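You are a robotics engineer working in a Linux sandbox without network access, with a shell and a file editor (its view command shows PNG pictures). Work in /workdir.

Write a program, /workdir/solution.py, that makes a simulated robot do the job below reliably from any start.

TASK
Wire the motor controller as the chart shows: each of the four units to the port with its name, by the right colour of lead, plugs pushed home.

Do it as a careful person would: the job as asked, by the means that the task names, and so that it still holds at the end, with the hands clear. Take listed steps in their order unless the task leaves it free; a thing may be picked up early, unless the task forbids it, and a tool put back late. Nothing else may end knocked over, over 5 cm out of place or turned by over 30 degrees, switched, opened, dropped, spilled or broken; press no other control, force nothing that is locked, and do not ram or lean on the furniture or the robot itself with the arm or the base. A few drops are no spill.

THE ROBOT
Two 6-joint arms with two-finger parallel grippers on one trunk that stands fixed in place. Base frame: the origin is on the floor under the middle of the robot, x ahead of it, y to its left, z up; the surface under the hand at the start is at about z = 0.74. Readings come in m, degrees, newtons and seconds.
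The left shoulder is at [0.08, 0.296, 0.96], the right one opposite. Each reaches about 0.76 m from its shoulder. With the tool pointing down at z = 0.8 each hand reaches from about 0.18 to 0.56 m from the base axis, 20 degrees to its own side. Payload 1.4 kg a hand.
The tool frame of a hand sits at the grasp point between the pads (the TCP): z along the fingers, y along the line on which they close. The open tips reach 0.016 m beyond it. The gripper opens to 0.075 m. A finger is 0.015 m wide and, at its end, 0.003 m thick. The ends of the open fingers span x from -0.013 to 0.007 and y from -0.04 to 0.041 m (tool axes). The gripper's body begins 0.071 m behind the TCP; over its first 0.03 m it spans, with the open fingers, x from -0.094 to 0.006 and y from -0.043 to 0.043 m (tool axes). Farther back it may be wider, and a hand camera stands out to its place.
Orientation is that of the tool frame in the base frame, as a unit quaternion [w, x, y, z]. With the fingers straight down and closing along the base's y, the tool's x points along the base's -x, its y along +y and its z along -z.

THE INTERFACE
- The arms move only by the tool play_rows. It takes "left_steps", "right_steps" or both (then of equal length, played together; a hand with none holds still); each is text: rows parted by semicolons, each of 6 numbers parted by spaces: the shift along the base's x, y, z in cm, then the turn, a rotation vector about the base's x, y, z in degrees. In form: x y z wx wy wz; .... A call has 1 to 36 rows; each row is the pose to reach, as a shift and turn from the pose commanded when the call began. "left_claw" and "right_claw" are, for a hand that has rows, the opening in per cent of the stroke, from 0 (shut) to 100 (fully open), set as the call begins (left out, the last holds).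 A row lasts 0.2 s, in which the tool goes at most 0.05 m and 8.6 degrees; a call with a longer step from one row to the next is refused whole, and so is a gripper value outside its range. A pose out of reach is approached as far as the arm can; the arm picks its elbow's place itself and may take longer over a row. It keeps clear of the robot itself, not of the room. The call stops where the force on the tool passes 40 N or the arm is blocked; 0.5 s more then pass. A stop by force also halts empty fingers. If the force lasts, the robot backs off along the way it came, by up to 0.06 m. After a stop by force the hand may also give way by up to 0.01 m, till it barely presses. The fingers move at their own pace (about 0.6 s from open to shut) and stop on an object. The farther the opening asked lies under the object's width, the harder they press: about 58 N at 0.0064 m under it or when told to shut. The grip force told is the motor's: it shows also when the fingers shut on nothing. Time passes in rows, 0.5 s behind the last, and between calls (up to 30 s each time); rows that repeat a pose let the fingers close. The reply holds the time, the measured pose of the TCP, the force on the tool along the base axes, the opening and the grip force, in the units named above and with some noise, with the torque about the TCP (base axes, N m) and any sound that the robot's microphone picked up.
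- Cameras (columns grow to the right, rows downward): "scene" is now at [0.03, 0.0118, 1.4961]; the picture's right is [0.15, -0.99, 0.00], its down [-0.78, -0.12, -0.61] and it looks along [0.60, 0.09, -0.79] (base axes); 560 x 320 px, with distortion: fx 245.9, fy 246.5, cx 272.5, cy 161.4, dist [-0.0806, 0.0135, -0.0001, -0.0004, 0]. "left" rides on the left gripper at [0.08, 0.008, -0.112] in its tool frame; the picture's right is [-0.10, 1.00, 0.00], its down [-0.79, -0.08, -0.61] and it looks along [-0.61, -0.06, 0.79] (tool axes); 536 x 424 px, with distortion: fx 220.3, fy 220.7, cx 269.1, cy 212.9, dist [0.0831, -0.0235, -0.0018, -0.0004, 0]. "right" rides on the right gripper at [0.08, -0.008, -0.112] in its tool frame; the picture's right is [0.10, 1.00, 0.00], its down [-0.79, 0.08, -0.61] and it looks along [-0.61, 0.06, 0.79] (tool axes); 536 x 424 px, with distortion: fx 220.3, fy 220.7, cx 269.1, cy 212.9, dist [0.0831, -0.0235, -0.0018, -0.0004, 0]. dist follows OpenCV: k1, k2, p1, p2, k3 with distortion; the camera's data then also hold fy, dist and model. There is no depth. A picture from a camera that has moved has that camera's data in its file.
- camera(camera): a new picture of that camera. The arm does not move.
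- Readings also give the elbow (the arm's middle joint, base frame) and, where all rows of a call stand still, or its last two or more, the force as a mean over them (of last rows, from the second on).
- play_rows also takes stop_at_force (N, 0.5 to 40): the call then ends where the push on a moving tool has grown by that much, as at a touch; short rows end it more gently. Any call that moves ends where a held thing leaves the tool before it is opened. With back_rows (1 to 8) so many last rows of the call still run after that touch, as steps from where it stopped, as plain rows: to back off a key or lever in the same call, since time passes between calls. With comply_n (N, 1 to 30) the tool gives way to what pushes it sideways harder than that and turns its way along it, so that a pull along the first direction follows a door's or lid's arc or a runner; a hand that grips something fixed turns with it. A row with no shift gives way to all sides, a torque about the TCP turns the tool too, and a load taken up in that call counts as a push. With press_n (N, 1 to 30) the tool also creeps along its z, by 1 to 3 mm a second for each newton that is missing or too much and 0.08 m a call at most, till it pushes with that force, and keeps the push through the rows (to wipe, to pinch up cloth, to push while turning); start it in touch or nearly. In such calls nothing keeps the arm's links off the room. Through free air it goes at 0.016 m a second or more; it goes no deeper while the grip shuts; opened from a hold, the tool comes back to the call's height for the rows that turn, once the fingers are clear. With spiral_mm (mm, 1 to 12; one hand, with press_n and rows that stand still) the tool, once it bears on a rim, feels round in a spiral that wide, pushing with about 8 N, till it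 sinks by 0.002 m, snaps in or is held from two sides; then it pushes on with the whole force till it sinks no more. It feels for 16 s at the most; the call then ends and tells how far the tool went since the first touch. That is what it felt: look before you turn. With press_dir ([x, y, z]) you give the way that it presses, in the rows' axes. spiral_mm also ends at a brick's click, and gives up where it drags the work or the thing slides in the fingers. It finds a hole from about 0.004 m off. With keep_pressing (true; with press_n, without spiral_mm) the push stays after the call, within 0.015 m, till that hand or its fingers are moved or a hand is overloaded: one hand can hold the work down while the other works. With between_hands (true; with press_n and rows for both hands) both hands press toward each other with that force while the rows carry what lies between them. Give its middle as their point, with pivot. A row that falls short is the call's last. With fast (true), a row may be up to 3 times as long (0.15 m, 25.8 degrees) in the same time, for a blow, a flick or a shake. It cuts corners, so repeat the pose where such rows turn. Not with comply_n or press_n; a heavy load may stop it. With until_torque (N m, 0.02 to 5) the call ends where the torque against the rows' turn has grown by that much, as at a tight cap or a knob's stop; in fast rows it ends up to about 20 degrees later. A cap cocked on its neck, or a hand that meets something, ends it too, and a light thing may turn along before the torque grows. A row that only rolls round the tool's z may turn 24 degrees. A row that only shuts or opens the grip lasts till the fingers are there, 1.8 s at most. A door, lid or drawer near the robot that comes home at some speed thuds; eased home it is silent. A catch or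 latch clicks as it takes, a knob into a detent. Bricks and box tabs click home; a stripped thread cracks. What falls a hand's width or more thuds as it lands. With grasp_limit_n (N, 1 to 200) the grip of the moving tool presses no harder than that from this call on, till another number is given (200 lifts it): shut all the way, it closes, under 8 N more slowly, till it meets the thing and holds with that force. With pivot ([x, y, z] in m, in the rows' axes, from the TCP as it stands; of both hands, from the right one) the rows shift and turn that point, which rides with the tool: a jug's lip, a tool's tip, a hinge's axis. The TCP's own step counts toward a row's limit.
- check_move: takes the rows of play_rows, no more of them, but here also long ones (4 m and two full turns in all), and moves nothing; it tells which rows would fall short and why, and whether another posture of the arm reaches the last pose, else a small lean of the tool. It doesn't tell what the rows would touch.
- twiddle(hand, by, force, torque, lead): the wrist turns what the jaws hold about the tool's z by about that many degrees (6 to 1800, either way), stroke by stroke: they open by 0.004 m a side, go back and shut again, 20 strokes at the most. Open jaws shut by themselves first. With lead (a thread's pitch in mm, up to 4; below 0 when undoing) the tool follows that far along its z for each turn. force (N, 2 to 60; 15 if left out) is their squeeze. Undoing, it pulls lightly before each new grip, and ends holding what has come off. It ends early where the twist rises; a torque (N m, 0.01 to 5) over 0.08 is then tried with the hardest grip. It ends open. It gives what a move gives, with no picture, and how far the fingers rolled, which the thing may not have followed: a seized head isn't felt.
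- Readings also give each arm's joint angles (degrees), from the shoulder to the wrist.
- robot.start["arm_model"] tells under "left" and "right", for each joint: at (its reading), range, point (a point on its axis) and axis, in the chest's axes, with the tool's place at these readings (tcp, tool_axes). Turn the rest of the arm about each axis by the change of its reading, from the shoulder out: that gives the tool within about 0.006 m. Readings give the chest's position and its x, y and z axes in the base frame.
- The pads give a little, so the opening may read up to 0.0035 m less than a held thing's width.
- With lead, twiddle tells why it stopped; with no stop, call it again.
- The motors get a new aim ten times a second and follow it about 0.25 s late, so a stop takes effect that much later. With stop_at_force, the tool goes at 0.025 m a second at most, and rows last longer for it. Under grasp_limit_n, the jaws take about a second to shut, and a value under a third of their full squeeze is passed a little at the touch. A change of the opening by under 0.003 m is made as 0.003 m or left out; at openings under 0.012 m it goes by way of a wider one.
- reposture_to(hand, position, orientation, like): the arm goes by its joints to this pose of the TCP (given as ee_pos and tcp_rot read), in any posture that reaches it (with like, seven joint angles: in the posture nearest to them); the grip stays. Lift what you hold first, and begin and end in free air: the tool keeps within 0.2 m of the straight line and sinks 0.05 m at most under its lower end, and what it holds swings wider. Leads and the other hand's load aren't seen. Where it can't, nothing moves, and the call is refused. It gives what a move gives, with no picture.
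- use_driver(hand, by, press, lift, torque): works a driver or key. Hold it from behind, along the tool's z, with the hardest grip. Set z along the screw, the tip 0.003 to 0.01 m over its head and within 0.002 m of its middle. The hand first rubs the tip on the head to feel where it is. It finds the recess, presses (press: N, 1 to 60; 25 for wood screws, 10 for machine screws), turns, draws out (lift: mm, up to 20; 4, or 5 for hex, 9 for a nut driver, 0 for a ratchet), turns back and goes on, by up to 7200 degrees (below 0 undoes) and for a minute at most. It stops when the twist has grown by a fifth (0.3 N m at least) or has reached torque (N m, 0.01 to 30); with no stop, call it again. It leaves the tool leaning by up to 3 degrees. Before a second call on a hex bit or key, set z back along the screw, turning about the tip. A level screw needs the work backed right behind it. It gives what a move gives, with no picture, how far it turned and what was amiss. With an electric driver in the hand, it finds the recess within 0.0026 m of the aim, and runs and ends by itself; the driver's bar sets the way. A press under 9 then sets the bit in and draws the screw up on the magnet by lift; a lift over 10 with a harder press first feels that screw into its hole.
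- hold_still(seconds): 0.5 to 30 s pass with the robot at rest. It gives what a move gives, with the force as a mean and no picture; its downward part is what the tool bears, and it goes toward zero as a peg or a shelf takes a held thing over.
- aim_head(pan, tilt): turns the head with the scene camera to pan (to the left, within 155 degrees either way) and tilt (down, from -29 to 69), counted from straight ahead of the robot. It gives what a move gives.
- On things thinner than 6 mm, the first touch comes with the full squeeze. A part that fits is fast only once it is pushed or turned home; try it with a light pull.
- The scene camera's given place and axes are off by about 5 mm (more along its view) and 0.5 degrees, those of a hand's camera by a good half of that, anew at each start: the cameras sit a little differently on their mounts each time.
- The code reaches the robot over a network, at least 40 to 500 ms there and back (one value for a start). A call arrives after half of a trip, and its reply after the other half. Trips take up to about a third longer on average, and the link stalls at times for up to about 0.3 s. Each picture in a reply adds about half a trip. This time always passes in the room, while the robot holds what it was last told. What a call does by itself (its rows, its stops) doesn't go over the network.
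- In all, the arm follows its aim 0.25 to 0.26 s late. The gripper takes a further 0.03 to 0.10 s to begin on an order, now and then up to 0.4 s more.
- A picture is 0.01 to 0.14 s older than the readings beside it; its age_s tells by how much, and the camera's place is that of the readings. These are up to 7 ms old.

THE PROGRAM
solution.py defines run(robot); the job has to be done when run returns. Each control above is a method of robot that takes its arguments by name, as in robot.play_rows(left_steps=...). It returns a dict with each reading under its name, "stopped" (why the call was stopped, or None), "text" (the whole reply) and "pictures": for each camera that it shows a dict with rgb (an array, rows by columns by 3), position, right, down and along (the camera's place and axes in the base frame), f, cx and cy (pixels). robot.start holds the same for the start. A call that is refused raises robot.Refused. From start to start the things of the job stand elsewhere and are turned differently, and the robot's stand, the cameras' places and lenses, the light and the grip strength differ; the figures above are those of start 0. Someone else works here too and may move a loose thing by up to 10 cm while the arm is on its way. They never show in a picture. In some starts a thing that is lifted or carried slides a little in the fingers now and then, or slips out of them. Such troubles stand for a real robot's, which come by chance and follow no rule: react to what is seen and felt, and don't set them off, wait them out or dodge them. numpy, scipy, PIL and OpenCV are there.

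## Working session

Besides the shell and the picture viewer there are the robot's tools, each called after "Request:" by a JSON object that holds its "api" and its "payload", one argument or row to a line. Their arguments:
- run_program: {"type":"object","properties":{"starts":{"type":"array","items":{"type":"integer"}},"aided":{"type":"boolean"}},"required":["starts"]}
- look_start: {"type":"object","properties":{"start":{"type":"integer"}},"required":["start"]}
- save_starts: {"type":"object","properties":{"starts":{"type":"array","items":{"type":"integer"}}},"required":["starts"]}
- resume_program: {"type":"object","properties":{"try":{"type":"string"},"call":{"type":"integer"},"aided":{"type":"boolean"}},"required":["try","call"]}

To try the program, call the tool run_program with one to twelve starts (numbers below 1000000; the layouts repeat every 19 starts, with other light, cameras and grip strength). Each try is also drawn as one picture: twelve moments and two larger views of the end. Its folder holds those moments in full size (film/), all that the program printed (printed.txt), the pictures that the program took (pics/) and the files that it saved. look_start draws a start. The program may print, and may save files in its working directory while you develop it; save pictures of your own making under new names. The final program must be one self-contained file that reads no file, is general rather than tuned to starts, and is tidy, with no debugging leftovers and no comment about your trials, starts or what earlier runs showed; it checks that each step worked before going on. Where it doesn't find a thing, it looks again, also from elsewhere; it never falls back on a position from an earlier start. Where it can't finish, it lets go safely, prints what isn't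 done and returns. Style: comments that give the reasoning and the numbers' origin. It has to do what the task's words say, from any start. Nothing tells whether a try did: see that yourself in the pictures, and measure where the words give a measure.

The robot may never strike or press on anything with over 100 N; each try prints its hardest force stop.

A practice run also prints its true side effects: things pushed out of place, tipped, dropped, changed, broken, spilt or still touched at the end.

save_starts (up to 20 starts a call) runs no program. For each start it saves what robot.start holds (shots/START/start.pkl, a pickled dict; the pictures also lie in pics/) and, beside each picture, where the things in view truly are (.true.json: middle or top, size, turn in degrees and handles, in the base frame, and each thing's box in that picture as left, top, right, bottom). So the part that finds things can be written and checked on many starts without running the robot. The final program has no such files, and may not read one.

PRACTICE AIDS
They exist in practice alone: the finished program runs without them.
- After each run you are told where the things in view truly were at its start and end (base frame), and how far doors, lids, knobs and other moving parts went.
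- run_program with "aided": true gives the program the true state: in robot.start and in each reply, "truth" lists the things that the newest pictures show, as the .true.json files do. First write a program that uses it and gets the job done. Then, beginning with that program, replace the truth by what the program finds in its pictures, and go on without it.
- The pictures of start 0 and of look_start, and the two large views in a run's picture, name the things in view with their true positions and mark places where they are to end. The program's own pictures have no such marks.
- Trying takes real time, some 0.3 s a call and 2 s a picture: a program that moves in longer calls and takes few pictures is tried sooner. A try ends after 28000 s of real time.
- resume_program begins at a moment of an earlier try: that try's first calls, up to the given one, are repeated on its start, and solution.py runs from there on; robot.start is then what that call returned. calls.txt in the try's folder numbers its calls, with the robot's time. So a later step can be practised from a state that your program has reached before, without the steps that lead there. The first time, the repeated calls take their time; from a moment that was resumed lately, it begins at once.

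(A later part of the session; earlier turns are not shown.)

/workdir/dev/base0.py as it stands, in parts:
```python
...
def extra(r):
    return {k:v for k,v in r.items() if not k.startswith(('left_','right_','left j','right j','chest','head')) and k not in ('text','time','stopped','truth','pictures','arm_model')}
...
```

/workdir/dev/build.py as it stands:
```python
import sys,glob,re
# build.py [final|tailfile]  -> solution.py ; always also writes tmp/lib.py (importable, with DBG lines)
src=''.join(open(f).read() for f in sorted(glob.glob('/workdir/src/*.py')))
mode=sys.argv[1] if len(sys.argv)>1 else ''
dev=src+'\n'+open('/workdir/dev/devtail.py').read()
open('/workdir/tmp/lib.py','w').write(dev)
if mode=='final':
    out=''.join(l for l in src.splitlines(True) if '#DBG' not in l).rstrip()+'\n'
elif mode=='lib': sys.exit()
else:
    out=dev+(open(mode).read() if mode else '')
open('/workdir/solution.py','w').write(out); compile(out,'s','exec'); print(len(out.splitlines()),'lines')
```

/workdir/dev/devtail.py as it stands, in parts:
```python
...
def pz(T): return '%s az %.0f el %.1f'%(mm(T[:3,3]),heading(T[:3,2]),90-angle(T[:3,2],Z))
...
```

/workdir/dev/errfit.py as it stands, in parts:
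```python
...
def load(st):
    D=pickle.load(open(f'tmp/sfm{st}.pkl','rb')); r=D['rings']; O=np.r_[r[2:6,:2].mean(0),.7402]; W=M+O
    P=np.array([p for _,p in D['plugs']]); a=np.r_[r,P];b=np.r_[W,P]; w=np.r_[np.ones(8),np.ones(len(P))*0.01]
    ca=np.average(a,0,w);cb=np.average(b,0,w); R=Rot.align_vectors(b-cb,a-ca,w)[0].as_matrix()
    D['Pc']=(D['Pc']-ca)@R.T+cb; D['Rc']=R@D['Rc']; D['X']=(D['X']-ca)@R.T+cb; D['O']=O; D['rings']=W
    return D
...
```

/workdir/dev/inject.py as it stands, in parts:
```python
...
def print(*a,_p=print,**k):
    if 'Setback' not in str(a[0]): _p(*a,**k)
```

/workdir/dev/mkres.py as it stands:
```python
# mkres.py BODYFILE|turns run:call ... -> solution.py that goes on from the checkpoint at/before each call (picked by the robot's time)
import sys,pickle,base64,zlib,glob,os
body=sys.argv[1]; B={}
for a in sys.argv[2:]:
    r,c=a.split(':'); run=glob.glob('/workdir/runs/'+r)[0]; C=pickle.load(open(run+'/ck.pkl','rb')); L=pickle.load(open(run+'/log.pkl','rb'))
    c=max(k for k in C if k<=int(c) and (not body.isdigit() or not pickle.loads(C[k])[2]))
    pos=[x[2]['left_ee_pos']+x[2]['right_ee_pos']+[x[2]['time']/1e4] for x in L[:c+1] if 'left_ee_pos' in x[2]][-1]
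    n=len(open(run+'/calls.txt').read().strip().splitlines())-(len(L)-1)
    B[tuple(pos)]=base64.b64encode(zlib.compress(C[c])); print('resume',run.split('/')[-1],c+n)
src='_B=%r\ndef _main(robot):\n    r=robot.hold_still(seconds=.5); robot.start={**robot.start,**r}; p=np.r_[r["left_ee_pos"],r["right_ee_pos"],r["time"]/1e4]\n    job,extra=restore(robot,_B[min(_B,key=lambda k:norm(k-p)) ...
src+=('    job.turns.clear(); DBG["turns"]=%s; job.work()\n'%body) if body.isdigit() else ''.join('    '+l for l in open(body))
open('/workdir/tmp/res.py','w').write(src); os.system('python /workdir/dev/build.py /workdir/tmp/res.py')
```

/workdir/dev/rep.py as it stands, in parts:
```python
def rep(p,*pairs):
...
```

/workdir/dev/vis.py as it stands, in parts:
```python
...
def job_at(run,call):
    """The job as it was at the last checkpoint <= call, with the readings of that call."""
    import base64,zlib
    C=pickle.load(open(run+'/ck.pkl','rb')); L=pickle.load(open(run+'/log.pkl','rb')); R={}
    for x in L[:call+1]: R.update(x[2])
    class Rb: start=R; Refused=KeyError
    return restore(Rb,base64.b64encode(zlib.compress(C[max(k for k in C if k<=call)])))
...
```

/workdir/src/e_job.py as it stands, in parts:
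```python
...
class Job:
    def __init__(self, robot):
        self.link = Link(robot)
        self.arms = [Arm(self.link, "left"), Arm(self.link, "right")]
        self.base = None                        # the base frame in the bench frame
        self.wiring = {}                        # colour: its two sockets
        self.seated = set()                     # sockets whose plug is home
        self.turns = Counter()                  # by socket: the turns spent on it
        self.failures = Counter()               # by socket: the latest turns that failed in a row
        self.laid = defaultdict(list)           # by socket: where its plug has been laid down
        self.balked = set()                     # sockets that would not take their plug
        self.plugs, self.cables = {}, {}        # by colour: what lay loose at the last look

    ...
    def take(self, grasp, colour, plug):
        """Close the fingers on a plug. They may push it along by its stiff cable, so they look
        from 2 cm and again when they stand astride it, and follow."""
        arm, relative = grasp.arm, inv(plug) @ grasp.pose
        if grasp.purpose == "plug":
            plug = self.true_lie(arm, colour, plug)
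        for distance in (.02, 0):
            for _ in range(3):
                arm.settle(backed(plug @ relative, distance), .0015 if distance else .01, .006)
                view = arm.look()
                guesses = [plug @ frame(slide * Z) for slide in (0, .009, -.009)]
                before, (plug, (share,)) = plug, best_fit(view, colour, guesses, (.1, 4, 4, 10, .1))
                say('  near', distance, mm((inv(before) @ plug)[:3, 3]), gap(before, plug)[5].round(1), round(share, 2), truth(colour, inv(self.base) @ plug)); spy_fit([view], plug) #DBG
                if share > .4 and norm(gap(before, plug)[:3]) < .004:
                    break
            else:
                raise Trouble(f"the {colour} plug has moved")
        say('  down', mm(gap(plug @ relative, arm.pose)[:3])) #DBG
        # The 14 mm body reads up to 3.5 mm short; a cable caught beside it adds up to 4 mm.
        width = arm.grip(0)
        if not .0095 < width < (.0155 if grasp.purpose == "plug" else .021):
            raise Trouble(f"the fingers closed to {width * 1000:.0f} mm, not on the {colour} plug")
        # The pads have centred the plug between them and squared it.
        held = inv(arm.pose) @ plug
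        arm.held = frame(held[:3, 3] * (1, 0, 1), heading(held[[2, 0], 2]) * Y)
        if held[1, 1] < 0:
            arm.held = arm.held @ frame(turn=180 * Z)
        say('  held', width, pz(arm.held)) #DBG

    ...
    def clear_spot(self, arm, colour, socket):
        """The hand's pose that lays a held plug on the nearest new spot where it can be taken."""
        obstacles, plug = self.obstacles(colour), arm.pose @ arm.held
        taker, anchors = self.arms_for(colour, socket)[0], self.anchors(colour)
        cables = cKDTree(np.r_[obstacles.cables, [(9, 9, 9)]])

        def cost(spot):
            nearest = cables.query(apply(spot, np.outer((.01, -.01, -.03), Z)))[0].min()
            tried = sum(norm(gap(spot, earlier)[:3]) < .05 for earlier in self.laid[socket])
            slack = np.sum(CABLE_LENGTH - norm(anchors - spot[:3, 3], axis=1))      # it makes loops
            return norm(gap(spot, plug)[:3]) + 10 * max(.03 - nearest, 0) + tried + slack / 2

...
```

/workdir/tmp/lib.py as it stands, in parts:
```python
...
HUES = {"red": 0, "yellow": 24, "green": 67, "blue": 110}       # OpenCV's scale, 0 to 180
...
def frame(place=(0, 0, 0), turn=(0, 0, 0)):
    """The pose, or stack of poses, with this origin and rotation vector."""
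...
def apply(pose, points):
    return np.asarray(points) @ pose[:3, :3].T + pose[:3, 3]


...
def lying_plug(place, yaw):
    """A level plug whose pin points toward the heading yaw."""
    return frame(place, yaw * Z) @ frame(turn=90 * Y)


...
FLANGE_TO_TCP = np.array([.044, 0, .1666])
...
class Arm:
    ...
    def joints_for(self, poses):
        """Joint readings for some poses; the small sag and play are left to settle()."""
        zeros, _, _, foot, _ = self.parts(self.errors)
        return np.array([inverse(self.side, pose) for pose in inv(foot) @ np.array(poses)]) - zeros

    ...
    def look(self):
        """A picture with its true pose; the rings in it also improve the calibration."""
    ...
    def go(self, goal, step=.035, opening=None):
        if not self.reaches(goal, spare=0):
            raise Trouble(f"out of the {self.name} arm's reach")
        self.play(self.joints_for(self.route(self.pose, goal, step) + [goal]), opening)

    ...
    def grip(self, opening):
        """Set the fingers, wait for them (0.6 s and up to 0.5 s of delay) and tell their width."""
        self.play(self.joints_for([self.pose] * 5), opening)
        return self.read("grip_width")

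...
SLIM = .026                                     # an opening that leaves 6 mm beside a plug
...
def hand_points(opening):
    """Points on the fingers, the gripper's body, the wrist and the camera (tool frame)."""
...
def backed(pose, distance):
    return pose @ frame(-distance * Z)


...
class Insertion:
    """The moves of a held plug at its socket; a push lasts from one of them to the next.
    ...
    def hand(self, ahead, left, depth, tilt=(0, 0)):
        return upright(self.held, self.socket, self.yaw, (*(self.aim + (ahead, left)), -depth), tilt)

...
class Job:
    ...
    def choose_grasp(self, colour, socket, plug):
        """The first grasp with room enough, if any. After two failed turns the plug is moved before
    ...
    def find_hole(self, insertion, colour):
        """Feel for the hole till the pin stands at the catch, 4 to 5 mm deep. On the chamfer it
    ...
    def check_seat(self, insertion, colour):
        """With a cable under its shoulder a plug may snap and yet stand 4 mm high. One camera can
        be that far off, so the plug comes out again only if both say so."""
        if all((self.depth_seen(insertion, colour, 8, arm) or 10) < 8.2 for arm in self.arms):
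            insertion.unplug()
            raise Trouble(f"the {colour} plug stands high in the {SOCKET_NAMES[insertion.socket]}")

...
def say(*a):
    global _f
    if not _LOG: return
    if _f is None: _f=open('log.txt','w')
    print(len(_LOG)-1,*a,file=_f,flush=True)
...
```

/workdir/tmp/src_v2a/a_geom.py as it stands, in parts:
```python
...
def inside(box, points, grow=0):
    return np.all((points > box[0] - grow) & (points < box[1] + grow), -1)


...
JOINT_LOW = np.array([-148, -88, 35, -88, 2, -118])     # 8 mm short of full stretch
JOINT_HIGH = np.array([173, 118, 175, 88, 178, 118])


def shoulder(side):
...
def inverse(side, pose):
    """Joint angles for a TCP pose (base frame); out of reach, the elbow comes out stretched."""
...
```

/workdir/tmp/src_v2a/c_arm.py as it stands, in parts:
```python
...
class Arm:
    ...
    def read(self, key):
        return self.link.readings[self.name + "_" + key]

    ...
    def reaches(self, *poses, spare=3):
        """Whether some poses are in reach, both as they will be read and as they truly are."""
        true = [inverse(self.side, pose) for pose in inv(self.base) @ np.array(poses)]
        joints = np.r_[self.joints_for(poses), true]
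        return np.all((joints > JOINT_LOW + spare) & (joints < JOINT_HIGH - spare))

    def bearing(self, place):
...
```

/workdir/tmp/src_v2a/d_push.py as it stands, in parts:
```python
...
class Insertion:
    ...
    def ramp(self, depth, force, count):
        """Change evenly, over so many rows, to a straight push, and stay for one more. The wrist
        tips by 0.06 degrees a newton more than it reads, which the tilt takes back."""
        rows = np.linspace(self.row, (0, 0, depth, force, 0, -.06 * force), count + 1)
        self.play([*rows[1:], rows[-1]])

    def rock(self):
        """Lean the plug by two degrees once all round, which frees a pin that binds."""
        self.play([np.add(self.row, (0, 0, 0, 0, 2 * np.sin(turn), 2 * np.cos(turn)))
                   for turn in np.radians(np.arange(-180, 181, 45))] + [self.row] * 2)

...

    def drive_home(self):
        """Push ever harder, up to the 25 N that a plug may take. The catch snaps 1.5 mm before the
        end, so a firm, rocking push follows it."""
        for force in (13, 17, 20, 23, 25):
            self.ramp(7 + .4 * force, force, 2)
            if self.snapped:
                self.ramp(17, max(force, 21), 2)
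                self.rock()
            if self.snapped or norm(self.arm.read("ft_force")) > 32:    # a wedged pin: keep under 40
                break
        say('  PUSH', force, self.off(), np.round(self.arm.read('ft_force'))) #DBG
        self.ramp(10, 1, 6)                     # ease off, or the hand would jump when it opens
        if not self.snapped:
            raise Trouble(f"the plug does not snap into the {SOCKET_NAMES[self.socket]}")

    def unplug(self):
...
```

View /workdir/tmp/b.png

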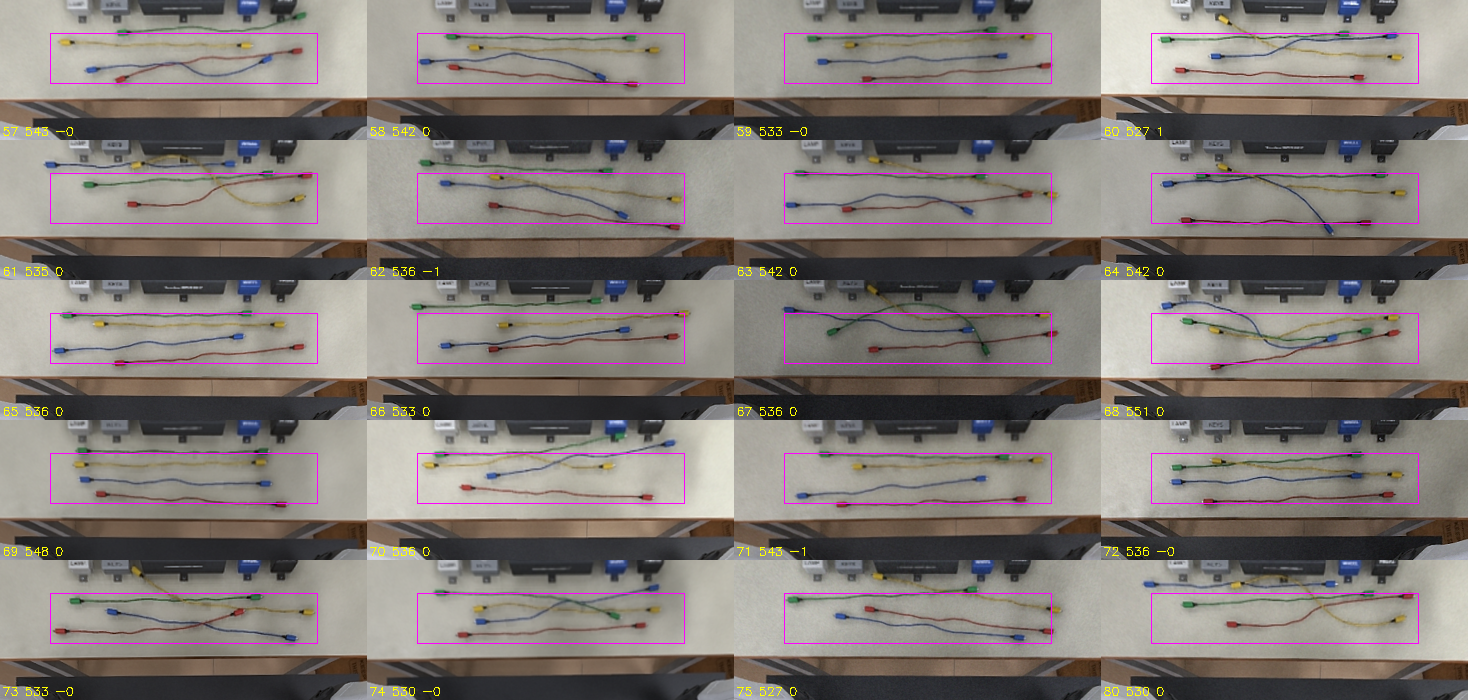

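```bash
cd /workdir/dev; python build.py lib; python - <<'E'
from vis import *
run='/workdir/runs/044_start74'
L=pickle.load(open(run+'/log.pkl','rb'))
for i in (158,161,163,164,165,168):
    n,k,r=L[i]; print(i,n,{a:(b[-90:] if isinstance(b,str) else b) for a,b in k.items()}); print('   ',{a:b for a,b in r.items() if a not in('truth','pictures') and not a.startswith(('left','chest','head'))})
j=job_at(run,161); print(pz(j.arms[1].pose))
j=job_at(run,160)
j.plugs={c:[] for c in HUES}; j.cables={c:np.zeros((0,3)) for c in HUES}
g=j.choose_grasp('green',6,lying_plug((-.249,.056,.007),-41)); print(g.arm.name,g.purpose,pz(g.pose),pz(backed(g.pose,.06)),g.arm.joints_for([backed(g.pose,.06)]).round())
E
cat devtail.py | head -50
```

```text
158 play_rows {'right_steps': '-28.011 -53.249 7.813 49.255 -2.745 -155.835; -28.011 -53.249 7.813 49.255 -2.745 -155.835', 'right_claw': 0.0}
    {'stopped': None, 'time': 254.7, 'right_ee_pos': [0.2626, -0.5374, 1.015], 'right_tcp_rot': [0.074, 0.338, 0.938, -0.029], 'right_ft_force': [-2.5, 2.6, -1.4], 'right_moment': [-0.04, 0.03, 0.05], 'right_grip_width': 0.0, 'right_grasp_force': 41.3, 'right_joint angles': [-48.9, 10.5, 0.0, 84.2, 76.3, 88.8, -9.1], 'right_elbow': [0.1048, -0.3509, 1.2201], "right joints allow a turn about the tool's z of": [130.0, -110.0]}
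161 play_rows {'right_steps': '-1.170 62.212 -21.022 -40.413 40.773 169.157; -1.170 62.212 -21.022 -40.413 40.773 169.157', 'right_claw': 34.66666666666667}
    {'stopped': None, 'time': 261.8, 'right_ee_pos': [0.2517, 0.0034, 0.8341], 'right_tcp_rot': [0.096, 0.809, -0.536, 0.222], 'right_ft_force': [-1.2, -6.8, 0.6], 'right_moment': [0.09, 0.02, -0.05], 'right_grip_width': 0.026, 'right_grasp_force': 0.0, 'right_joint angles': [71.6, 49.2, 0.0, 78.5, 70.8, 111.5, -37.8], 'right_elbow': [0.1289, -0.0911, 1.1331], 'right hand out of reach, approached as far as the arm can': "row 23 (row 23: the arm would meet the robot's body; short by 0.013 m and 3.0 degrees)", "right joints allow a turn about the tool's z of": [160.0, 0.0]}
163 play_rows {'right_steps': '.000 0.000 0.000; 0.000 0.000 0.000 0.000 0.000 0.000; 0.000 0.000 0.000 0.000 0.000 0.000', 'right_claw': 34.66666666666667}
    {'stopped': None, 'time': 263.9, 'right_ee_pos': [0.2517, 0.0034, 0.8341], 'right_tcp_rot': [0.096, 0.809, -0.536, 0.222], 'right_ft_force': [-2.0, -5.4, 0.4], 'right_mean force': [-1.6, -5.22, 0.66], 'right_moment': [0.05, 0.01, -0.05], 'right_grip_width': 0.026, 'right_grasp_force': 0.1, 'right_joint angles': [71.6, 49.2, 0.0, 78.5, 70.8, 111.5, -37.8], 'right_elbow': [0.129, -0.0921, 1.133], "right joints allow a turn about the tool's z of": [160.0, 0.0]}
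164 play_rows {'right_steps': '004 -0.026; -1.171 1.597 3.484 -0.092 0.005 -0.034; -1.171 1.597 3.484 -0.092 0.005 -0.034', 'right_claw': 34.66666666666667}
    {'stopped': None, 'time': 265.6, 'right_ee_pos': [0.2415, 0.0178, 0.8682], 'right_tcp_rot': [0.097, 0.811, -0.531, 0.226], 'right_ft_force': [-0.9, -5.8, -0.8], 'right_moment': [0.03, -0.06, 0.05], 'right_grip_width': 0.026, 'right_grasp_force': 0.2, 'right_joint angles': [73.7, 49.0, 0.0, 70.7, 79.5, 111.4, -36.2], 'right_elbow': [0.1221, -0.0889, 1.1331], "right joints allow a turn about the tool's z of": [160.0, -80.0]}
165 play_rows {'right_steps': '2.114 -55.332 14.007 36.872 -35.864 -145.478; 2.114 -55.332 14.007 36.872 -35.864 -145.478', 'right_claw': 34.66666666666667}
    {'stopped': None, 'time': 271.1, 'right_ee_pos': [0.2605, -0.537, 1.0086], 'right_tcp_rot': [0.078, 0.335, 0.939, -0.025], 'right_ft_force': [-2.6, 3.7, -2.9], 'right_moment': [-0.06, -0.02, -0.02], 'right_grip_width': 0.026, 'right_grasp_force': 0.1, 'right_joint angles': [-49.4, 9.7, 0.0, 86.6, 74.4, 88.1, -10.0], 'right_elbow': [0.1021, -0.3488, 1.2199], "right joints allow a turn about the tool's z of": [130.0, -110.0]}
168 play_rows {'right_steps': '-0.906 62.167 -20.386 -41.246 40.277 168.688; -0.906 62.167 -20.386 -41.246 40.277 168.688', 'right_claw': 34.66666666666667}
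    {'stopped': None, 'time': 278.2, 'right_ee_pos': [0.2505, 0.0017, 0.8323], 'right_tcp_rot': [0.095, 0.808, -0.54, 0.218], 'right_ft_force': [-2.8, -4.9, 1.4], 'right_moment': [0.13, -0.01, -0.07], 'right_grip_width': 0.026, 'right_grasp_force': 0.1, 'right_joint angles': [71.5, 48.6, 0.0, 79.6, 69.8, 111.1, -37.6], 'right_elbow': [0.1289, -0.0929, 1.1349], 'right hand out of reach, approached as far as the arm can': "row 23 (row 23: the arm would meet the robot's body; short by 0.014 m and 4.0 degrees)", "right joints allow a turn about the tool's z of": [160.0, 0.0]}
import pickle as _pk, time as _time, traceback as _tb
DBG={}
np.set_printoptions(precision=4,suppress=True,linewidth=200)
_f=None; _LOG=[]; _VIEWS=[]
def say(*a):
    global _f
    if not _LOG: return
    if _f is None: _f=open('log.txt','w')
    print(len(_LOG)-1,*a,file=_f,flush=True)
def mm(v): return (np.asarray(v)*1000).round(1)
def pz(T): return '%s az %.0f el %.1f'%(mm(T[:3,3]),heading(T[:3,2]),90-angle(T[:3,2],Z))
class Spy:
    def __init__(s,r): s._r=r; s.start=r.start; s.Refused=r.Refused; _LOG.append(('start',{},r.start))
    def __getattr__(s,n):
        def f(**k):
            r=getattr(s._r,n)(**k); q=dict(r); q.pop('text',None)
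            q['pictures']={c:{a:b for a,b in p.items() if a!='rgb'} for c,p in r.get('pictures',{}).items()}
            _LOG.append((n,k,q))
            if r.get('stopped') or r.get('heard'): say('   !',n,r.get('stopped'),r.get('heard'))
            return r
        return f
_main=globals().get('run')
def run(robot):
    t=_time.time(); c=_time.process_time()
    try: _main(Spy(robot))
    except Exception: say(_tb.format_exc()); print(_tb.format_exc()[-400:])
    finally:
        say('real s',round(_time.time()-t),'cpu',round(_time.process_time()-c)); _pk.dump(_LOG,open('log.pkl','wb')); _pk.dump(_VIEWS,open('views.pkl','wb'))
def spy_view(arm,v,before):
    g=gap(before,v.pose); v.call=len(_LOG)-1
    _VIEWS.append((v.call,arm.name,v.pose,v.rings,arm.errors,arm.base,arm.mount))
    if DBG.get('v',1) and (norm(g[:3])>.0015 or not v.rings): say('   look',arm.name[0],sorted(v.rings),mm(g[:3]),g[3:].round(2))
_FITS=[]
def spy_fit(views,plug):
    _FITS.append([(v.call,v.pose,plug,f[3]) for v,f in zip(views,DBG['fit'][0])]); _pk.dump(_FITS,open('fits.pkl','wb'))
def truth(colour,plug):
    T=[t for _,_,r in _LOG[-2:] for t in r.get('truth',[]) if t['name']==colour+' plug']
    if not T: return ''
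    c=apply(plug,-.0017*Z); t=min(T,key=lambda t:norm(t['centre']-c))
    return 'TRUE %s tilt %s'%(mm(t['centre']-c).round(),t.get('tilt'))
_CK={}
def checkpoint(job,*extra):
    r,job.link.robot=job.link.robot,None; pics=job.link.readings.pop('pictures',None)
    st=lambda o:{k:v for k,v in o.__dict__.items() if k not in ('link','arms')}
    _CK[len(_LOG)-1]=_pk.dumps((st(job),[st(a) for a in job.arms],extra)); job.link.robot=r; _pk.dump(_CK,open('ck.pkl','wb'))
def restore(robot,blob):
    import base64,zlib
    j,arms,extra=_pk.loads(zlib.decompress(base64.b64decode(blob))); job=Job.__new__(Job); job.balked=set(); job.laid=defaultdict(list); job.__dict__.update(j); job.link=Link(robot); job.link.sounds="snap"*len(job.seated); job.arms=[]
    for d in arms: a=Arm.__new__(Arm); a.__dict__.update(d); a.link=job.link; job.arms.append(a)
    return job,extraTraceback (most recent call last):
  File "<stdin>", line 6, in <module>
AttributeError: 'tuple' object has no attribute 'arms'
```

```bash
cd /workdir/dev; cat > t_short.py <<'E'
from vis import *
import re
near=[]
for g in sys.argv[1:]:
  for run in sorted(glob.glob('/workdir/runs/'+g)):
    try: L=pickle.load(open(run+'/log.pkl','rb'))
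    except Exception: continue
    for i,(n,k,r) in enumerate(L):
        for key in r:
            if 'reach' in key:
                a=key.split()[0]; T=frame(r[a+'_ee_pos'],np.degrees(Rotation.from_quat(np.roll(r[a+'_tcp_rot'],-1)).as_rotvec())); P=apply(T,hand_points(.026))
                print(run[-11:],i,a[0],k[a+'_steps'].count(';')+1,r[key][:110],r[a+'_ee_pos'],P[norm(P[:,:2],axis=1).argmin()].round(3),apply(T,-FLANGE_TO_TCP).round(3))
        if n=='play_rows':
            a='left' if 'left_steps' in k else 'right'
            T=frame(r[a+'_ee_pos'],np.degrees(Rotation.from_quat(np.roll(r[a+'_tcp_rot'],-1)).as_rotvec())); P=apply(T,hand_points(.026)); p=P[norm(P[:,:2],axis=1).argmin()]
            near.append((norm(p[:2]).round(3),run[-11:],i,p.round(3).tolist()))
for x in sorted(near)[:12]: print(x)
E
python t_short.py '03[2-9]*' '04*'
```

```text
033_start23 341 r 36 row 36 (row 36: the arm would meet the robot's body; short by 0.004 m and 1.0 degrees) [0.2835, -0.0981, 0.8232] [ 0.116 -0.042  0.956] [ 0.182 -0.038  0.948]
033_start23 342 r 5 row 1 (row 1: the arm would meet the robot's body; short by 0.007 m and 3.0 degrees) [0.2835, -0.098, 0.8232] [ 0.116 -0.042  0.956] [ 0.182 -0.038  0.948]
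033_start23 344 r 3 row 1 (row 1: the arm would meet the robot's body; short by 0.014 m and 5.0 degrees) [0.2835, -0.098, 0.8232] [ 0.116 -0.042  0.956] [ 0.182 -0.038  0.948]
033_start23 345 r 6 row 1 (row 1: the arm would meet the robot's body; short by 0.007 m and 2.0 degrees) [0.2833, -0.0978, 0.8209] [ 0.116 -0.042  0.953] [ 0.181 -0.038  0.946]
033_start23 346 r 6 row 1 (row 1: the arm would meet the robot's body; short by 0.008 m and 2.0 degrees) [0.2833, -0.0981, 0.8205] [ 0.116 -0.043  0.953] [ 0.181 -0.039  0.945]
033_start23 347 r 6 row 1 (row 1: the arm would meet the robot's body; short by 0.008 m and 2.0 degrees) [0.2833, -0.0981, 0.8205] [ 0.116 -0.043  0.953] [ 0.181 -0.039  0.945]
033_start23 348 r 6 row 1 (row 1: the arm would meet the robot's body; short by 0.008 m and 2.0 degrees) [0.2833, -0.0981, 0.8205] [ 0.116 -0.043  0.953] [ 0.181 -0.039  0.945]
033_start23 349 r 6 row 1 (row 1: the arm would meet the robot's body; short by 0.008 m and 2.0 degrees) [0.2833, -0.0981, 0.8205] [ 0.116 -0.043  0.953] [ 0.181 -0.039  0.945]
033_start23 351 r 11 row 3 (row 3: the arm would meet the robot's body; short by 0.007 m and 1.0 degrees) [0.285, -0.0977, 0.8103] [ 0.115 -0.046  0.941] [ 0.18  -0.04   0.934]
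033_start23 354 r 5 row 1 (row 1: the arm would meet the robot's body; short by 0.009 m and 0.0 degrees) [0.2855, -0.0972, 0.8104] [ 0.115 -0.046  0.94 ] [ 0.18  -0.04   0.934]
034_start43 166 l 6 row 2 (row 2: the arm would meet the robot's body; short by 0.006 m and 0.0 degrees) [0.3114, -0.0074, 0.7988] [ 0.148 -0.034  0.862] [ 0.262 -0.013  0.964]
042_start57 130 r 5 row 4 (row 4: the arm would meet the robot's body; short by 0.025 m and 0.0 degrees) [0.1936, -0.2649, 0.8242] [ 0.184 -0.082  0.947] [ 0.216 -0.139  0.94 ]
042_start57 262 r 5 row 4 (row 4: the arm would meet the robot's body; short by 0.021 m and 0.0 degrees) [0.2539, -0.1938, 0.8241] [ 0.143 -0.05   0.949] [ 0.201 -0.079  0.941]
042_start58 331 l 5 row 4 (row 4: the arm would meet the robot's body; short by 0.005 m and 0.0 degrees) [0.213, 0.3257, 0.8274] [0.166 0.147 0.948] [0.208 0.198 0.943]
042_start59 327 r 5 row 4 (row 4: the arm would meet the robot's body; short by 0.011 m and 0.0 degrees) [0.2175, -0.3801, 0.8261] [ 0.157 -0.207  0.948] [ 0.201 -0.255  0.944]
042_start60 351 l 5 row 4 (row 4: the arm would meet the robot's body; short by 0.035 m and 1.0 degrees) [0.2131, 0.2682, 0.8106] [0.164 0.106 0.952] [0.205 0.156 0.941]
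042_start61 486 r 5 row 3 (row 3: the arm would meet the robot's body; short by 0.013 m and 0.0 degrees) [0.2522, 0.0632, 0.8255] [0.139 0.121 0.985] [0.179 0.158 0.949]
042_start62 89 l 5 row 4 (row 4: the arm would meet the robot's body; short by 0.018 m and 0.0 degrees) [0.2297, 0.3471, 0.8285] [0.149 0.18  0.948] [0.199 0.223 0.944]
042_start62 348 r 5 row 4 (row 4: the arm would meet the robot's body; short by 0.024 m and 0.0 degrees) [0.1927, -0.2976, 0.827] [ 0.187 -0.113  0.948] [ 0.218 -0.171  0.94 ]
042_start62 447 l 5 row 4 (row 4: the arm would meet the robot's body; short by 0.004 m and 0.0 degrees) [0.2176, 0.0561, 0.824] [ 0.162 -0.008  0.898] [ 0.202 -0.066  0.944]
042_start64 84 l 5 row 4 (row 4: the arm would meet the robot's body; short by 0.015 m and 0.0 degrees) [0.2581, 0.3013, 0.8245] [0.137 0.166 0.949] [0.197 0.192 0.942]
042_start64 375 l 5 row 3 (row 3: the arm would meet the robot's body; short by 0.01 m and 0.0 degrees) [0.2111, 0.2607, 0.8212] [0.167 0.085 0.947] [0.208 0.136 0.94 ]
042_start65 336 l 5 row 3 (row 3: the arm would meet the robot's body; short by 0.017 m and 0.0 degrees) [0.1989, 0.1446, 0.8139] [0.165 0.009 0.855] [0.209 0.024 0.937]
042_start66 169 r 5 row 4 (row 4: the arm would meet the robot's body; short by 0.017 m and 0.0 degrees) [0.2245, -0.1025, 0.8295] [0.149 0.003 0.987] [0.194 0.023 0.944]
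044_start68 340 l 5 row 3 (row 3: the arm would meet the robot's body; short by 0.004 m and 0.0 degrees) [0.1953, 0.1508, 0.8177] [0.172 0.027 0.83 ] [0.22  0.029 0.937]
044_start69 326 l 5 row 4 (row 4: the arm would meet the robot's body; short by 0.029 m and 0.0 degrees) [0.2164, 0.2142, 0.8219] [0.168 0.043 0.953] [0.211 0.091 0.943]
044_start70 393 l 5 row 4 (row 4: the arm would meet the robot's body; short by 0.005 m and 0.0 degrees) [0.2152, 0.271, 0.8241] [0.162 0.096 0.948] [0.204 0.146 0.942]
044_start71 193 r 4 row 1 (row 1: the arm can't take that pose from this posture; short by 0.0 m and 3.0 degrees) [0.5162, 0.0909, 0.8424] [0.339 0.036 0.927] [0.399 0.023 0.949]
044_start71 334 l 5 row 3 (row 3: the arm would meet the robot's body; short by 0.006 m and 0.0 degrees) [0.2118, 0.2543, 0.8249] [0.175 0.074 0.946] [0.216 0.124 0.938]
044_start72 384 l 5 row 3 (row 3: the arm would meet the robot's body; short by 0.009 m and 0.0 degrees) [0.2105, 0.1408, 0.822] [0.16  0.009 0.858] [0.208 0.014 0.939]
044_start74 161 r 27 row 23 (row 23: the arm would meet the robot's body; short by 0.013 m and 3.0 degrees) [0.2517, 0.0034, 0.8341] [0.163 0.069 1.006] [0.195 0.105 0.961]
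044_start74 168 r 27 row 23 (row 23: the arm would meet the robot's body; short by 0.014 m and 4.0 degrees) [0.2505, 0.0017, 0.8323] [0.163 0.067 1.005] [0.195 0.103 0.96 ]
044_start75 433 r 5 row 3 (row 3: the arm would meet the robot's body; short by 0.019 m and 0.0 degrees) [0.2305, -0.2496, 0.8242] [ 0.158 -0.079  0.943] [ 0.208 -0.121  0.937]
044_start80 434 r 5 row 4 (row 4: the arm would meet the robot's body; short by 0.02 m and 0.0 degrees) [0.2661, -0.0142, 0.8292] [0.14  0.061 0.978] [0.186 0.072 0.955]
(np.float64(0.123), '033_start23', 345, [0.116, -0.042, 0.953])
(np.float64(0.123), '033_start23', 346, [0.116, -0.043, 0.953])
(np.float64(0.123), '033_start23', 347, [0.116, -0.043, 0.953])
(np.float64(0.123), '033_start23', 348, [0.116, -0.043, 0.953])
(np.float64(0.123), '033_start23', 349, [0.116, -0.043, 0.953])
(np.float64(0.123), '033_start23', 352, [0.115, -0.046, 0.94])
(np.float64(0.124), '033_start23', 341, [0.116, -0.042, 0.956])
(np.float64(0.124), '033_start23', 342, [0.116, -0.042, 0.956])
(np.float64(0.124), '033_start23', 344, [0.116, -0.042, 0.956])
(np.float64(0.124), '033_start23', 351, [0.115, -0.046, 0.941])
(np.float64(0.124), '033_start23', 353, [0.115, -0.046, 0.94])
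(np.float64(0.124), '033_start23', 354, [0.115, -0.046, 0.94])
```

```bash
cd /workdir/dev; cat > t_short.py <<'E'
from vis import *
near=[];bad=[]
for g in sys.argv[1:]:
  for run in sorted(glob.glob('/workdir/runs/'+g)):
    try: L=pickle.load(open(run+'/log.pkl','rb'))
    except Exception: continue
    for i,(n,k,r) in enumerate(L):
        if n=='play_rows':
            a='left' if 'left_steps' in k else 'right'
            T=frame(r[a+'_ee_pos'],np.degrees(Rotation.from_quat(np.roll(r[a+'_tcp_rot'],-1)).as_rotvec())); H=hand_points(.026); P=apply(T,H); m=P[:,0].argmin()
            e=(float(P[m,0].round(3)),run[-11:],i,P[m].round(3).tolist(),H[m].round(3).tolist(),float(apply(T,-FLANGE_TO_TCP)[0].round(3)))
            (bad if any('reach' in key and 'body' in r[key] for key in r) else near).append(e)
print(len(bad))
for x in sorted(bad)[8:]: print('B',*x)
for x in sorted(near)[:14]: print(*x)
print(np.histogram([x[0] for x in near],np.arange(.08,.2,.01)))
E
python t_short.py '03[2-9]*' '04*'
```

```text
33
B 0.116 033_start23 348 [0.116, -0.043, 0.953] [-0.084, 0.04, -0.2] 0.181
B 0.116 033_start23 349 [0.116, -0.043, 0.953] [-0.084, 0.04, -0.2] 0.181
B 0.122 042_start61 486 [0.122, 0.191, 0.95] [-0.084, 0.04, -0.2] 0.179
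B 0.123 044_start80 434 [0.123, 0.092, 0.959] [-0.084, 0.04, -0.2] 0.186
B 0.137 042_start64 84 [0.137, 0.166, 0.949] [-0.084, -0.04, -0.2] 0.197
B 0.137 044_start74 161 [0.137, 0.135, 0.969] [-0.084, 0.04, -0.2] 0.195
B 0.137 044_start74 168 [0.137, 0.133, 0.968] [-0.084, 0.04, -0.2] 0.195
B 0.143 042_start57 262 [0.143, -0.05, 0.949] [-0.084, 0.04, -0.2] 0.201
B 0.148 034_start43 166 [0.148, -0.034, 0.862] [0.105, 0.03, -0.14] 0.262
B 0.148 042_start66 169 [0.148, 0.07, 0.944] [-0.084, 0.04, -0.2] 0.194
B 0.149 042_start62 89 [0.149, 0.18, 0.948] [-0.084, -0.04, -0.2] 0.199
B 0.155 042_start57 130 [0.155, -0.225, 0.888] [0.006, 0.046, -0.071] 0.216
B 0.155 042_start65 336 [0.155, 0.111, 0.878] [0.006, -0.046, -0.071] 0.209
B 0.156 042_start62 348 [0.156, -0.257, 0.891] [0.006, 0.046, -0.071] 0.218
B 0.157 042_start59 327 [0.157, -0.207, 0.948] [-0.084, 0.04, -0.2] 0.201
B 0.157 044_start68 340 [0.157, 0.111, 0.882] [0.006, -0.046, -0.071] 0.22
B 0.158 042_start62 447 [0.158, -0.115, 0.95] [-0.084, -0.04, -0.2] 0.202
B 0.158 044_start75 433 [0.158, -0.079, 0.943] [-0.084, 0.04, -0.2] 0.208
B 0.16 044_start72 384 [0.16, 0.009, 0.858] [-0.094, -0.046, -0.101] 0.208
B 0.161 044_start69 326 [0.161, 0.086, 0.863] [-0.094, -0.046, -0.101] 0.211
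B 0.161 044_start70 393 [0.161, 0.14, 0.858] [-0.094, -0.046, -0.101] 0.204
B 0.162 042_start58 331 [0.162, 0.193, 0.86] [-0.094, -0.046, -0.101] 0.208
B 0.162 042_start60 351 [0.162, 0.141, 0.859] [-0.094, -0.046, -0.101] 0.205
B 0.162 042_start64 375 [0.162, 0.129, 0.858] [-0.094, -0.046, -0.101] 0.208
B 0.163 044_start71 334 [0.163, 0.138, 0.834] [-0.094, -0.046, -0.071] 0.216
0.1 032_start40 59 [0.1, -0.465, 1.12] [0.105, -0.03, -0.14] 0.225
0.102 032_start40 117 [0.102, -0.46, 1.123] [0.105, -0.03, -0.14] 0.226
0.102 032_start40 391 [0.102, -0.463, 1.125] [0.105, -0.03, -0.14] 0.227
0.104 032_start40 96 [0.104, -0.462, 1.122] [0.105, -0.03, -0.14] 0.228
0.104 032_start40 197 [0.104, -0.455, 1.12] [0.105, -0.03, -0.14] 0.227
0.104 033_start23 318 [0.104, -0.46, 1.125] [0.105, -0.03, -0.14] 0.235
0.104 033_start23 641 [0.104, -0.463, 1.128] [0.105, -0.03, -0.14] 0.234
0.105 032_start40 261 [0.105, -0.461, 1.13] [0.105, -0.03, -0.14] 0.231
0.105 032_start40 412 [0.105, -0.46, 1.125] [0.105, -0.03, -0.14] 0.229
0.105 033_start23 58 [0.105, -0.461, 1.125] [0.105, -0.03, -0.14] 0.236
0.105 033_start23 450 [0.105, -0.461, 1.13] [0.105, -0.03, -0.14] 0.236
0.105 033_start23 511 [0.105, -0.459, 1.126] [0.105, -0.03, -0.14] 0.235
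0.105 034_start22 368 [0.105, 0.488, 1.118] [0.105, 0.03, -0.14] 0.229
0.105 034_start22 461 [0.105, 0.488, 1.119] [0.105, 0.03, -0.14] 0.229
(array([  0,   0,  52,  80, 245, 480, 262,  59,  24,  28,  49]), array([0.08, 0.09, 0.1 , 0.11, 0.12, 0.13, 0.14, 0.15, 0.16, 0.17, 0.18, 0.19]))
```

```bash
cd /workdir/dev; cat > t_short.py <<'E'
from vis import *
near=[];bad=[]
for g in sys.argv[1:]:
  for run in sorted(glob.glob('/workdir/runs/'+g)):
    try: L=pickle.load(open(run+'/log.pkl','rb'))
    except Exception: continue
    for i,(n,k,r) in enumerate(L):
        if n=='play_rows':
            a='left' if 'left_steps' in k else 'right'
            T=frame(r[a+'_ee_pos'],np.degrees(Rotation.from_quat(np.roll(r[a+'_tcp_rot'],-1)).as_rotvec())); H=hand_points(.026); P=apply(T,H)
            (bad if any('reach' in key and 'body' in r[key] for key in r) else near).append(P)
for z in (.9,.92,.94,.96,.98):
    f=lambda S:np.sort([round(1000*np.min(P[P[:,2]<z,0],initial=1)) for P in S])
    print(z,f(bad)[9:],f(near)[:40:2])
E
python t_short.py '03[2-9]*' '04*'
```

```text
0.9 [148 148 148 151 153 153 153 154 155 155 156 157 157 159 159 160 160 160 161 161 162 162 162 163] [141 142 150 153 153 154 158 160 164 165 165 166 168 169 170 171 173 176 177 179]
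0.92 [142 145 145 148 152 152 153 153 154 155 155 156 157 157 159 160 160 160 161 161 162 162 162 163] [128 142 143 152 153 154 158 160 162 164 165 165 166 167 168 168 169 170 171 172]
0.94 [129 134 134 145 148 149 152 152 153 154 155 155 156 157 159 160 160 160 161 161 162 162 162 163] [115 142 143 151 152 154 154 156 157 159 162 162 164 165 165 165 166 168 169 170]
0.96 [116 122 123 137 143 144 144 148 148 149 155 155 156 157 157 158 158 160 161 161 162 162 162 163] [115 140 141 144 145 151 153 153 154 157 157 159 162 163 163 164 165 165 165 166]
0.98 [116 122 123 137 137 137 143 148 148 149 155 155 156 157 157 158 158 160 161 161 162 162 162 163] [115 132 137 140 144 150 151 153 153 154 157 157 159 162 162 164 164 165 165 165]
```

```bash
cd /workdir/dev; cat > /tmp/ed.py <<'E'
from rep import rep
rep('a_geom.py','''JOINT_HIGH = np.array([173, 118, 175, 88, 178, 118])
''','''JOINT_HIGH = np.array([173, 118, 175, 88, 178, 118])
TRUNK = np.array([(-.2, -.4, 0), (.155, .4, .91)])      # the robot keeps its hands out of this
''')
rep('c_arm.py','''        true = [inverse(self.side, pose) for pose in inv(self.base) @ np.array(poses)]
        joints = np.r_[self.joints_for(poses), true]
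        return np.all((joints > JOINT_LOW + spare) & (joints < JOINT_HIGH - spare))
''','''        hands = inv(self.base) @ np.array(poses)
        joints = np.r_[self.joints_for(poses), [inverse(self.side, hand) for hand in hands]]
        points = np.array([apply(hand, hand_points(SLIM)) for hand in hands])
        return (np.all((joints > JOINT_LOW + spare) & (joints < JOINT_HIGH - spare))
                and not inside(TRUNK, points, .003 * spare).any())
''')
rep('d_push.py',('    def drive_home','        say(\'  PUSH'),'''    def drive_home(self):
        """Push ever harder, and rock the plug if it holds out. Past 23 N the wrist would be led so
        far that the arm reports a block. The catch snaps 1.5 mm before the end, so a firm, rocking
        push follows it."""
        for force in (13, 17, 20, 23):
            self.ramp(7 + .4 * force, force, 2)
            if not self.snapped and norm(self.arm.read("ft_force")) > 32:   # wedged: keep under 40
                break
            if not self.snapped and force > 13:
                self.rock()
            if self.snapped:
                self.ramp(17, max(force, 21), 2)
                self.rock()
                break
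''')
rep('e_job.py','''        self.balked = set() ''','''        self.taken = None                       # where the plug in the fingers lay
        self.balked = set() ''',
'''        held = inv(arm.pose) @ plug
        arm.held = frame''','''        held, self.taken = inv(arm.pose) @ plug, plug
        arm.held = frame''',
'''        """The hand's pose that lays a held plug on the nearest new spot where it can be taken."""
        obstacles, plug = self.obstacles(colour), arm.pose @ arm.held
''','''        """The hand's pose that lays a held plug on a new spot where it can be taken, as near as may
        be to where it lay."""
        obstacles, plug = self.obstacles(colour), self.taken
''')
E
cat rep.py; python - < /tmp/ed.py; sed -n '/def drive_home/,$p' ../src/d_push.py; grep -n "survey\|pinch\|drag\|==\|see \|TROUBLE" ../runs/044_start75/log.txt | sed -n '12,40p' | tr -s ' ' | cut -c1-150
```

```text
def rep(p,*pairs):
    p='/workdir/src/'+p; s=open(p).read()
    for a,b in zip(pairs[::2],pairs[1::2]):
        if isinstance(a,tuple):
            i=s.index(a[0]); j=s.index(a[1],i); s=s[:i]+b+s[j:]
        else:
            assert s.count(a)==1,a; s=s.replace(a,b)
    open(p,'w').write(s)
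    def drive_home(self):
        """Push ever harder, and rock the plug if it holds out. Past 23 N the wrist would be led so
        far that the arm reports a block. The catch snaps 1.5 mm before the end, so a firm, rocking
        push follows it."""
        for force in (13, 17, 20, 23):
            self.ramp(7 + .4 * force, force, 2)
            if not self.snapped and norm(self.arm.read("ft_force")) > 32:   # wedged: keep under 40
                break
            if not self.snapped and force > 13:
                self.rock()
            if self.snapped:
                self.ramp(17, max(force, 21), 2)
                self.rock()
                break
        say('  PUSH', force, self.off(), np.round(self.arm.read('ft_force'))) #DBG
        self.ramp(10, 1, 6)                     # ease off, or the hand would jump when it opens
        if not self.snapped:
            raise Trouble(f"the plug does not snap into the {SOCKET_NAMES[self.socket]}")

    def unplug(self):
        for force in (-8, -12, -16, -20, -24):
            if self.snapped:
                self.ramp(7 + .4 * force, force, 2)


72:172 see [-149.1 -406.4 7. ] az -101 el -0.1 [1.]
94:216 survey r(-150,142,81) r(-215,-388,-91) y(-38,140,-137) b(-234,-301,-94) b(-170,229,81) ev 2:0.40 6:0.52
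95:216 == yellow LAMP unit
98:255 pinch left [-68.1 70.5 14.5] az 33 el -70.9 432.9 [-203.6 101. 40.9]
99:264 drag 0.0025
103:272 survey r(-173,144,89) r(-216,-388,-94) y(-154,159,70) b(-234,-301,-95) b(-170,229,74) ev 2:0.42 6:0.50
104:272 == yellow LAMP unit
107:311 pinch left [-170.4 108.6 14.4] az 74 el -60.0 462.0 [-202.9 168.4 37.4]
108:318 drag 0.0047
112:326 survey r(-192,210,84) r(-206,-323,-87) y(-159,196,52) b(-233,-301,-94) b(-170,229,77) ev 2:0.39 6:0.52
113:326 == yellow LAMP unit
114:328 see [-160.1 192. 6.9] az 53 el -0.1 [1.]
116:330 see [-160.9 194.5 7. ] az 53 el -0.0 [0.8]
119:369 pinch left [-180.3 166.1 15.2] az -89 el -90.0 462.6 [-200.1 99.1 41. ]
120:375 drag 0.0027
124:383 survey r(-210,211,89) r(-206,-323,-85) y(-204,142,80) b(-241,-345,-81) b(-197,174,100) ev 2:0.41 6:0.52
125:383 == yellow LAMP unit
127:385 see [-205.8 140.1 7.1] az 93 el -0.0 [0.75]
151:428 survey r(-210,211,91) r(-206,-322,-89) b(-241,-345,-81) b(-197,174,93) ev 2:0.42 6:0.51
152:428 == blue KEYS port
154:430 see [-238.9 -344.3 7. ] az -84 el -0.1 [1.]
177:470 survey r(-211,206,100) r(-204,-309,-100) b(-188,192,107) ev 6:0.26 2:0.43
178:470 == blue KEYS unit
183:509 pinch left [-173.2 157.7 14.5] az -66 el -90.0 459.5 [-201.2 90.4 41. ]
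184:515 drag 0.0021
188:523 survey r(-204,-310,-104) r(-213,200,88) b(-228,135,104) ev 6:0.24 2:0.43
189:523 == blue KEYS unit
191:525 see [-227.3 132.4 7.1] az 112 el -0.0 [1.]
215:565 survey r(-176,-232,-119) r(-222,228,131) ev 6:0.41 2:0.44
```

```bash
cd /workdir/dev; cat > /tmp/body.py <<'E'
colour,socket,name,yaw=extra[:4]; arm=job.arms[name=='right']; job.taken=lying_plug((-.17,.2*arm.side,.007),90)
ins=Insertion(arm,socket,yaw)
try:
    job.find_hole(ins,colour); ins.drive_home(); job.check_seat(ins,colour)
except Trouble as t: say('TROUBLE',t)
arm.grip(.022); arm.go(ins.hand(-30,0,2),.01); arm.look()
print(open('log.txt').read()[-700:])
E
grep -n " tap " ../runs/042_start6[1456]/log.txt | awk '{print $1}' | tr '\n' ' ' | sed 's/..\/runs\/042_start//g; s/\/log.txt:[0-9]*//g'; echo; python mkres.py /tmp/body.py 044_start71:186 044_start74:93 044_start74:243
```

```text
61:92 61:135 61:181 61:246 61:343 61:393 61:702 61:749 61:847 64:109 64:153 64:199 64:250 64:296 64:347 64:357 64:402 64:448 65:93 65:139 65:186 65:229 65:273 65:318 65:360 65:405 66:95 66:194 66:241 66:285 66:329 66:376 66:419 66:463 66:475 
1580 lines
resume 044_start71 177
resume 044_start74 84
resume 044_start74 234
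```

Request:
{"api": "resume_program", "payload": {
  "try": "044_start71",
  "call": 177,
  "aided": true
}}

```text
start 71: the program ran to its end; ended at 307 s after 19 calls; force stops 0; side effects: none; picture: runs/045_start71/film.png
truly, at the start (base frame, m): yellow lead middle [0.402, -0.027, 0.743]; yellow plug middle [0.397, 0.238, 0.747], turned 173.0 degrees; yellow plug middle [0.407, -0.292, 0.747], turned 9.0 degrees; red lead middle [0.288, 0.023, 0.743]; red plug middle [0.285, 0.287, 0.747], turned 172.0 degrees; red plug middle [0.293, -0.242, 0.747], turned 9.0 degrees; blue lead middle [0.333, 0.14, 0.743]; blue plug middle [0.313, 0.404, 0.747], turned 13.0 degrees; blue plug middle [0.355, -0.124, 0.747], turned 176.0 degrees; green lead middle [0.426, 0.071, 0.743]; green plug middle [0.435, 0.336, 0.747], turned 6.0 degrees; green plug middle [0.417, -0.194, 0.747], turned 6.0 degrees; wiring chart middle [0.767, 0.128, 0.873], turned -97.0 degrees
truly, at the end (base frame, m): yellow lead middle [0.476, 0.099, 0.797]; yellow plug middle [0.418, 0.25, 0.747], turned 163.0 degrees; yellow plug middle [0.533, 0.085, 0.816], turned -151.0 degrees; red lead middle [0.288, 0.023, 0.743]; red plug middle [0.285, 0.287, 0.747], turned 172.0 degrees; red plug middle [0.293, -0.242, 0.747], turned 9.0 degrees; blue lead middle [0.333, 0.14, 0.743]; blue plug middle [0.313, 0.404, 0.747], turned 13.0 degrees; blue plug middle [0.355, -0.124, 0.747], turned 176.0 degrees; green lead middle [0.61, -0.03, 0.856]; green plug middle [0.533, 0.034, 0.815], turned -22.0 degrees; wiring chart middle [0.767, 0.128, 0.873], turned -97.0 degrees
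9     fit [ 0.1 -0.   1.1] [-0. -0.] [0.92] TRUE [-12.   2.  -1.] tilt 3
9   depth 4.3 0.92
9   tap 0.7 0 [ 0.3 -0.4  0.4] [-3.8  2.1 -8.5] sunk 4.3
12    ! play_rows None snap
14   PUSH 17 [-10.4   2.7 -22.4] [ 4.  4. 16.]
16     fit [-0.1 -0.   3.4] [-0. -0.] [0.85] TRUE [-11.   2.   2.] tilt 2
16   depth 11.4 0.85
19    look r [] [0. 0. 0.] [0. 0. 0.]
```

Request:
{"api": "resume_program", "payload": {
  "try": "044_start74",
  "call": 84,
  "aided": true
}}

```text
start 74: the program ran to its end; ended at 165 s after 19 calls; force stops 0; side effects: none; picture: runs/046_start74/film.png
truly, at the start (base frame, m): yellow lead middle [0.388, -0.032, 0.744]; yellow plug middle [0.389, 0.23, 0.747], turned -174.0 degrees; yellow plug middle [0.379, -0.297, 0.747], turned 6.0 degrees; red lead middle [0.321, 0.012, 0.743]; red plug middle [0.311, 0.277, 0.747], turned 174.0 degrees; red plug middle [0.332, -0.253, 0.747], turned 10.0 degrees; blue lead middle [0.396, -0.036, 0.743]; blue plug middle [0.35, 0.223, 0.747], turned 8.0 degrees; blue plug middle [0.445, -0.294, 0.747], turned -178.0 degrees; green lead middle [0.421, 0.08, 0.744]; green plug middle [0.439, 0.343, 0.747], turned 5.0 degrees; green plug middle [0.363, -0.176, 0.747], turned 151.0 degrees
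truly, at the end (base frame, m): yellow lead middle [0.388, -0.032, 0.744]; yellow plug middle [0.389, 0.23, 0.747], turned -175.0 degrees; yellow plug middle [0.379, -0.297, 0.747], turned 6.0 degrees; red lead middle [0.321, 0.012, 0.743]; red plug middle [0.311, 0.277, 0.747], turned 174.0 degrees; red plug middle [0.332, -0.253, 0.747], turned 10.0 degrees; blue lead middle [0.396, -0.036, 0.743]; blue plug middle [0.35, 0.223, 0.747], turned 8.0 degrees; blue plug middle [0.445, -0.294, 0.747], turned -177.0 degrees; green lead middle [0.492, -0.037, 0.807]; green plug middle [0.533, -0.017, 0.819], turned -33.0 degrees; green plug middle [0.374, -0.168, 0.747], turned -5.0 degrees; wiring chart middle [0.755, -0.009, 0.873], turned -86.0 degrees
8    look r [] [0. 0. 0.] [0. 0. 0.]
8     fit [0.2 0.  2.1] [-0. -0.] [0.85] TRUE [  3. -12.   0.] tilt 1
8   depth 5.3 0.85
8   tap 0.7 0 [0.7 0.2 0.2] [-1.9 -0.4 -8.2] sunk 5.3
15   PUSH 23 [ -9.7   1.  -25.5] [ 0. -2. 20.]
16 TROUBLE the plug does not snap into the WHEEL port
19    look l [] [0. 0. 0.] [0. 0. 0.]
```

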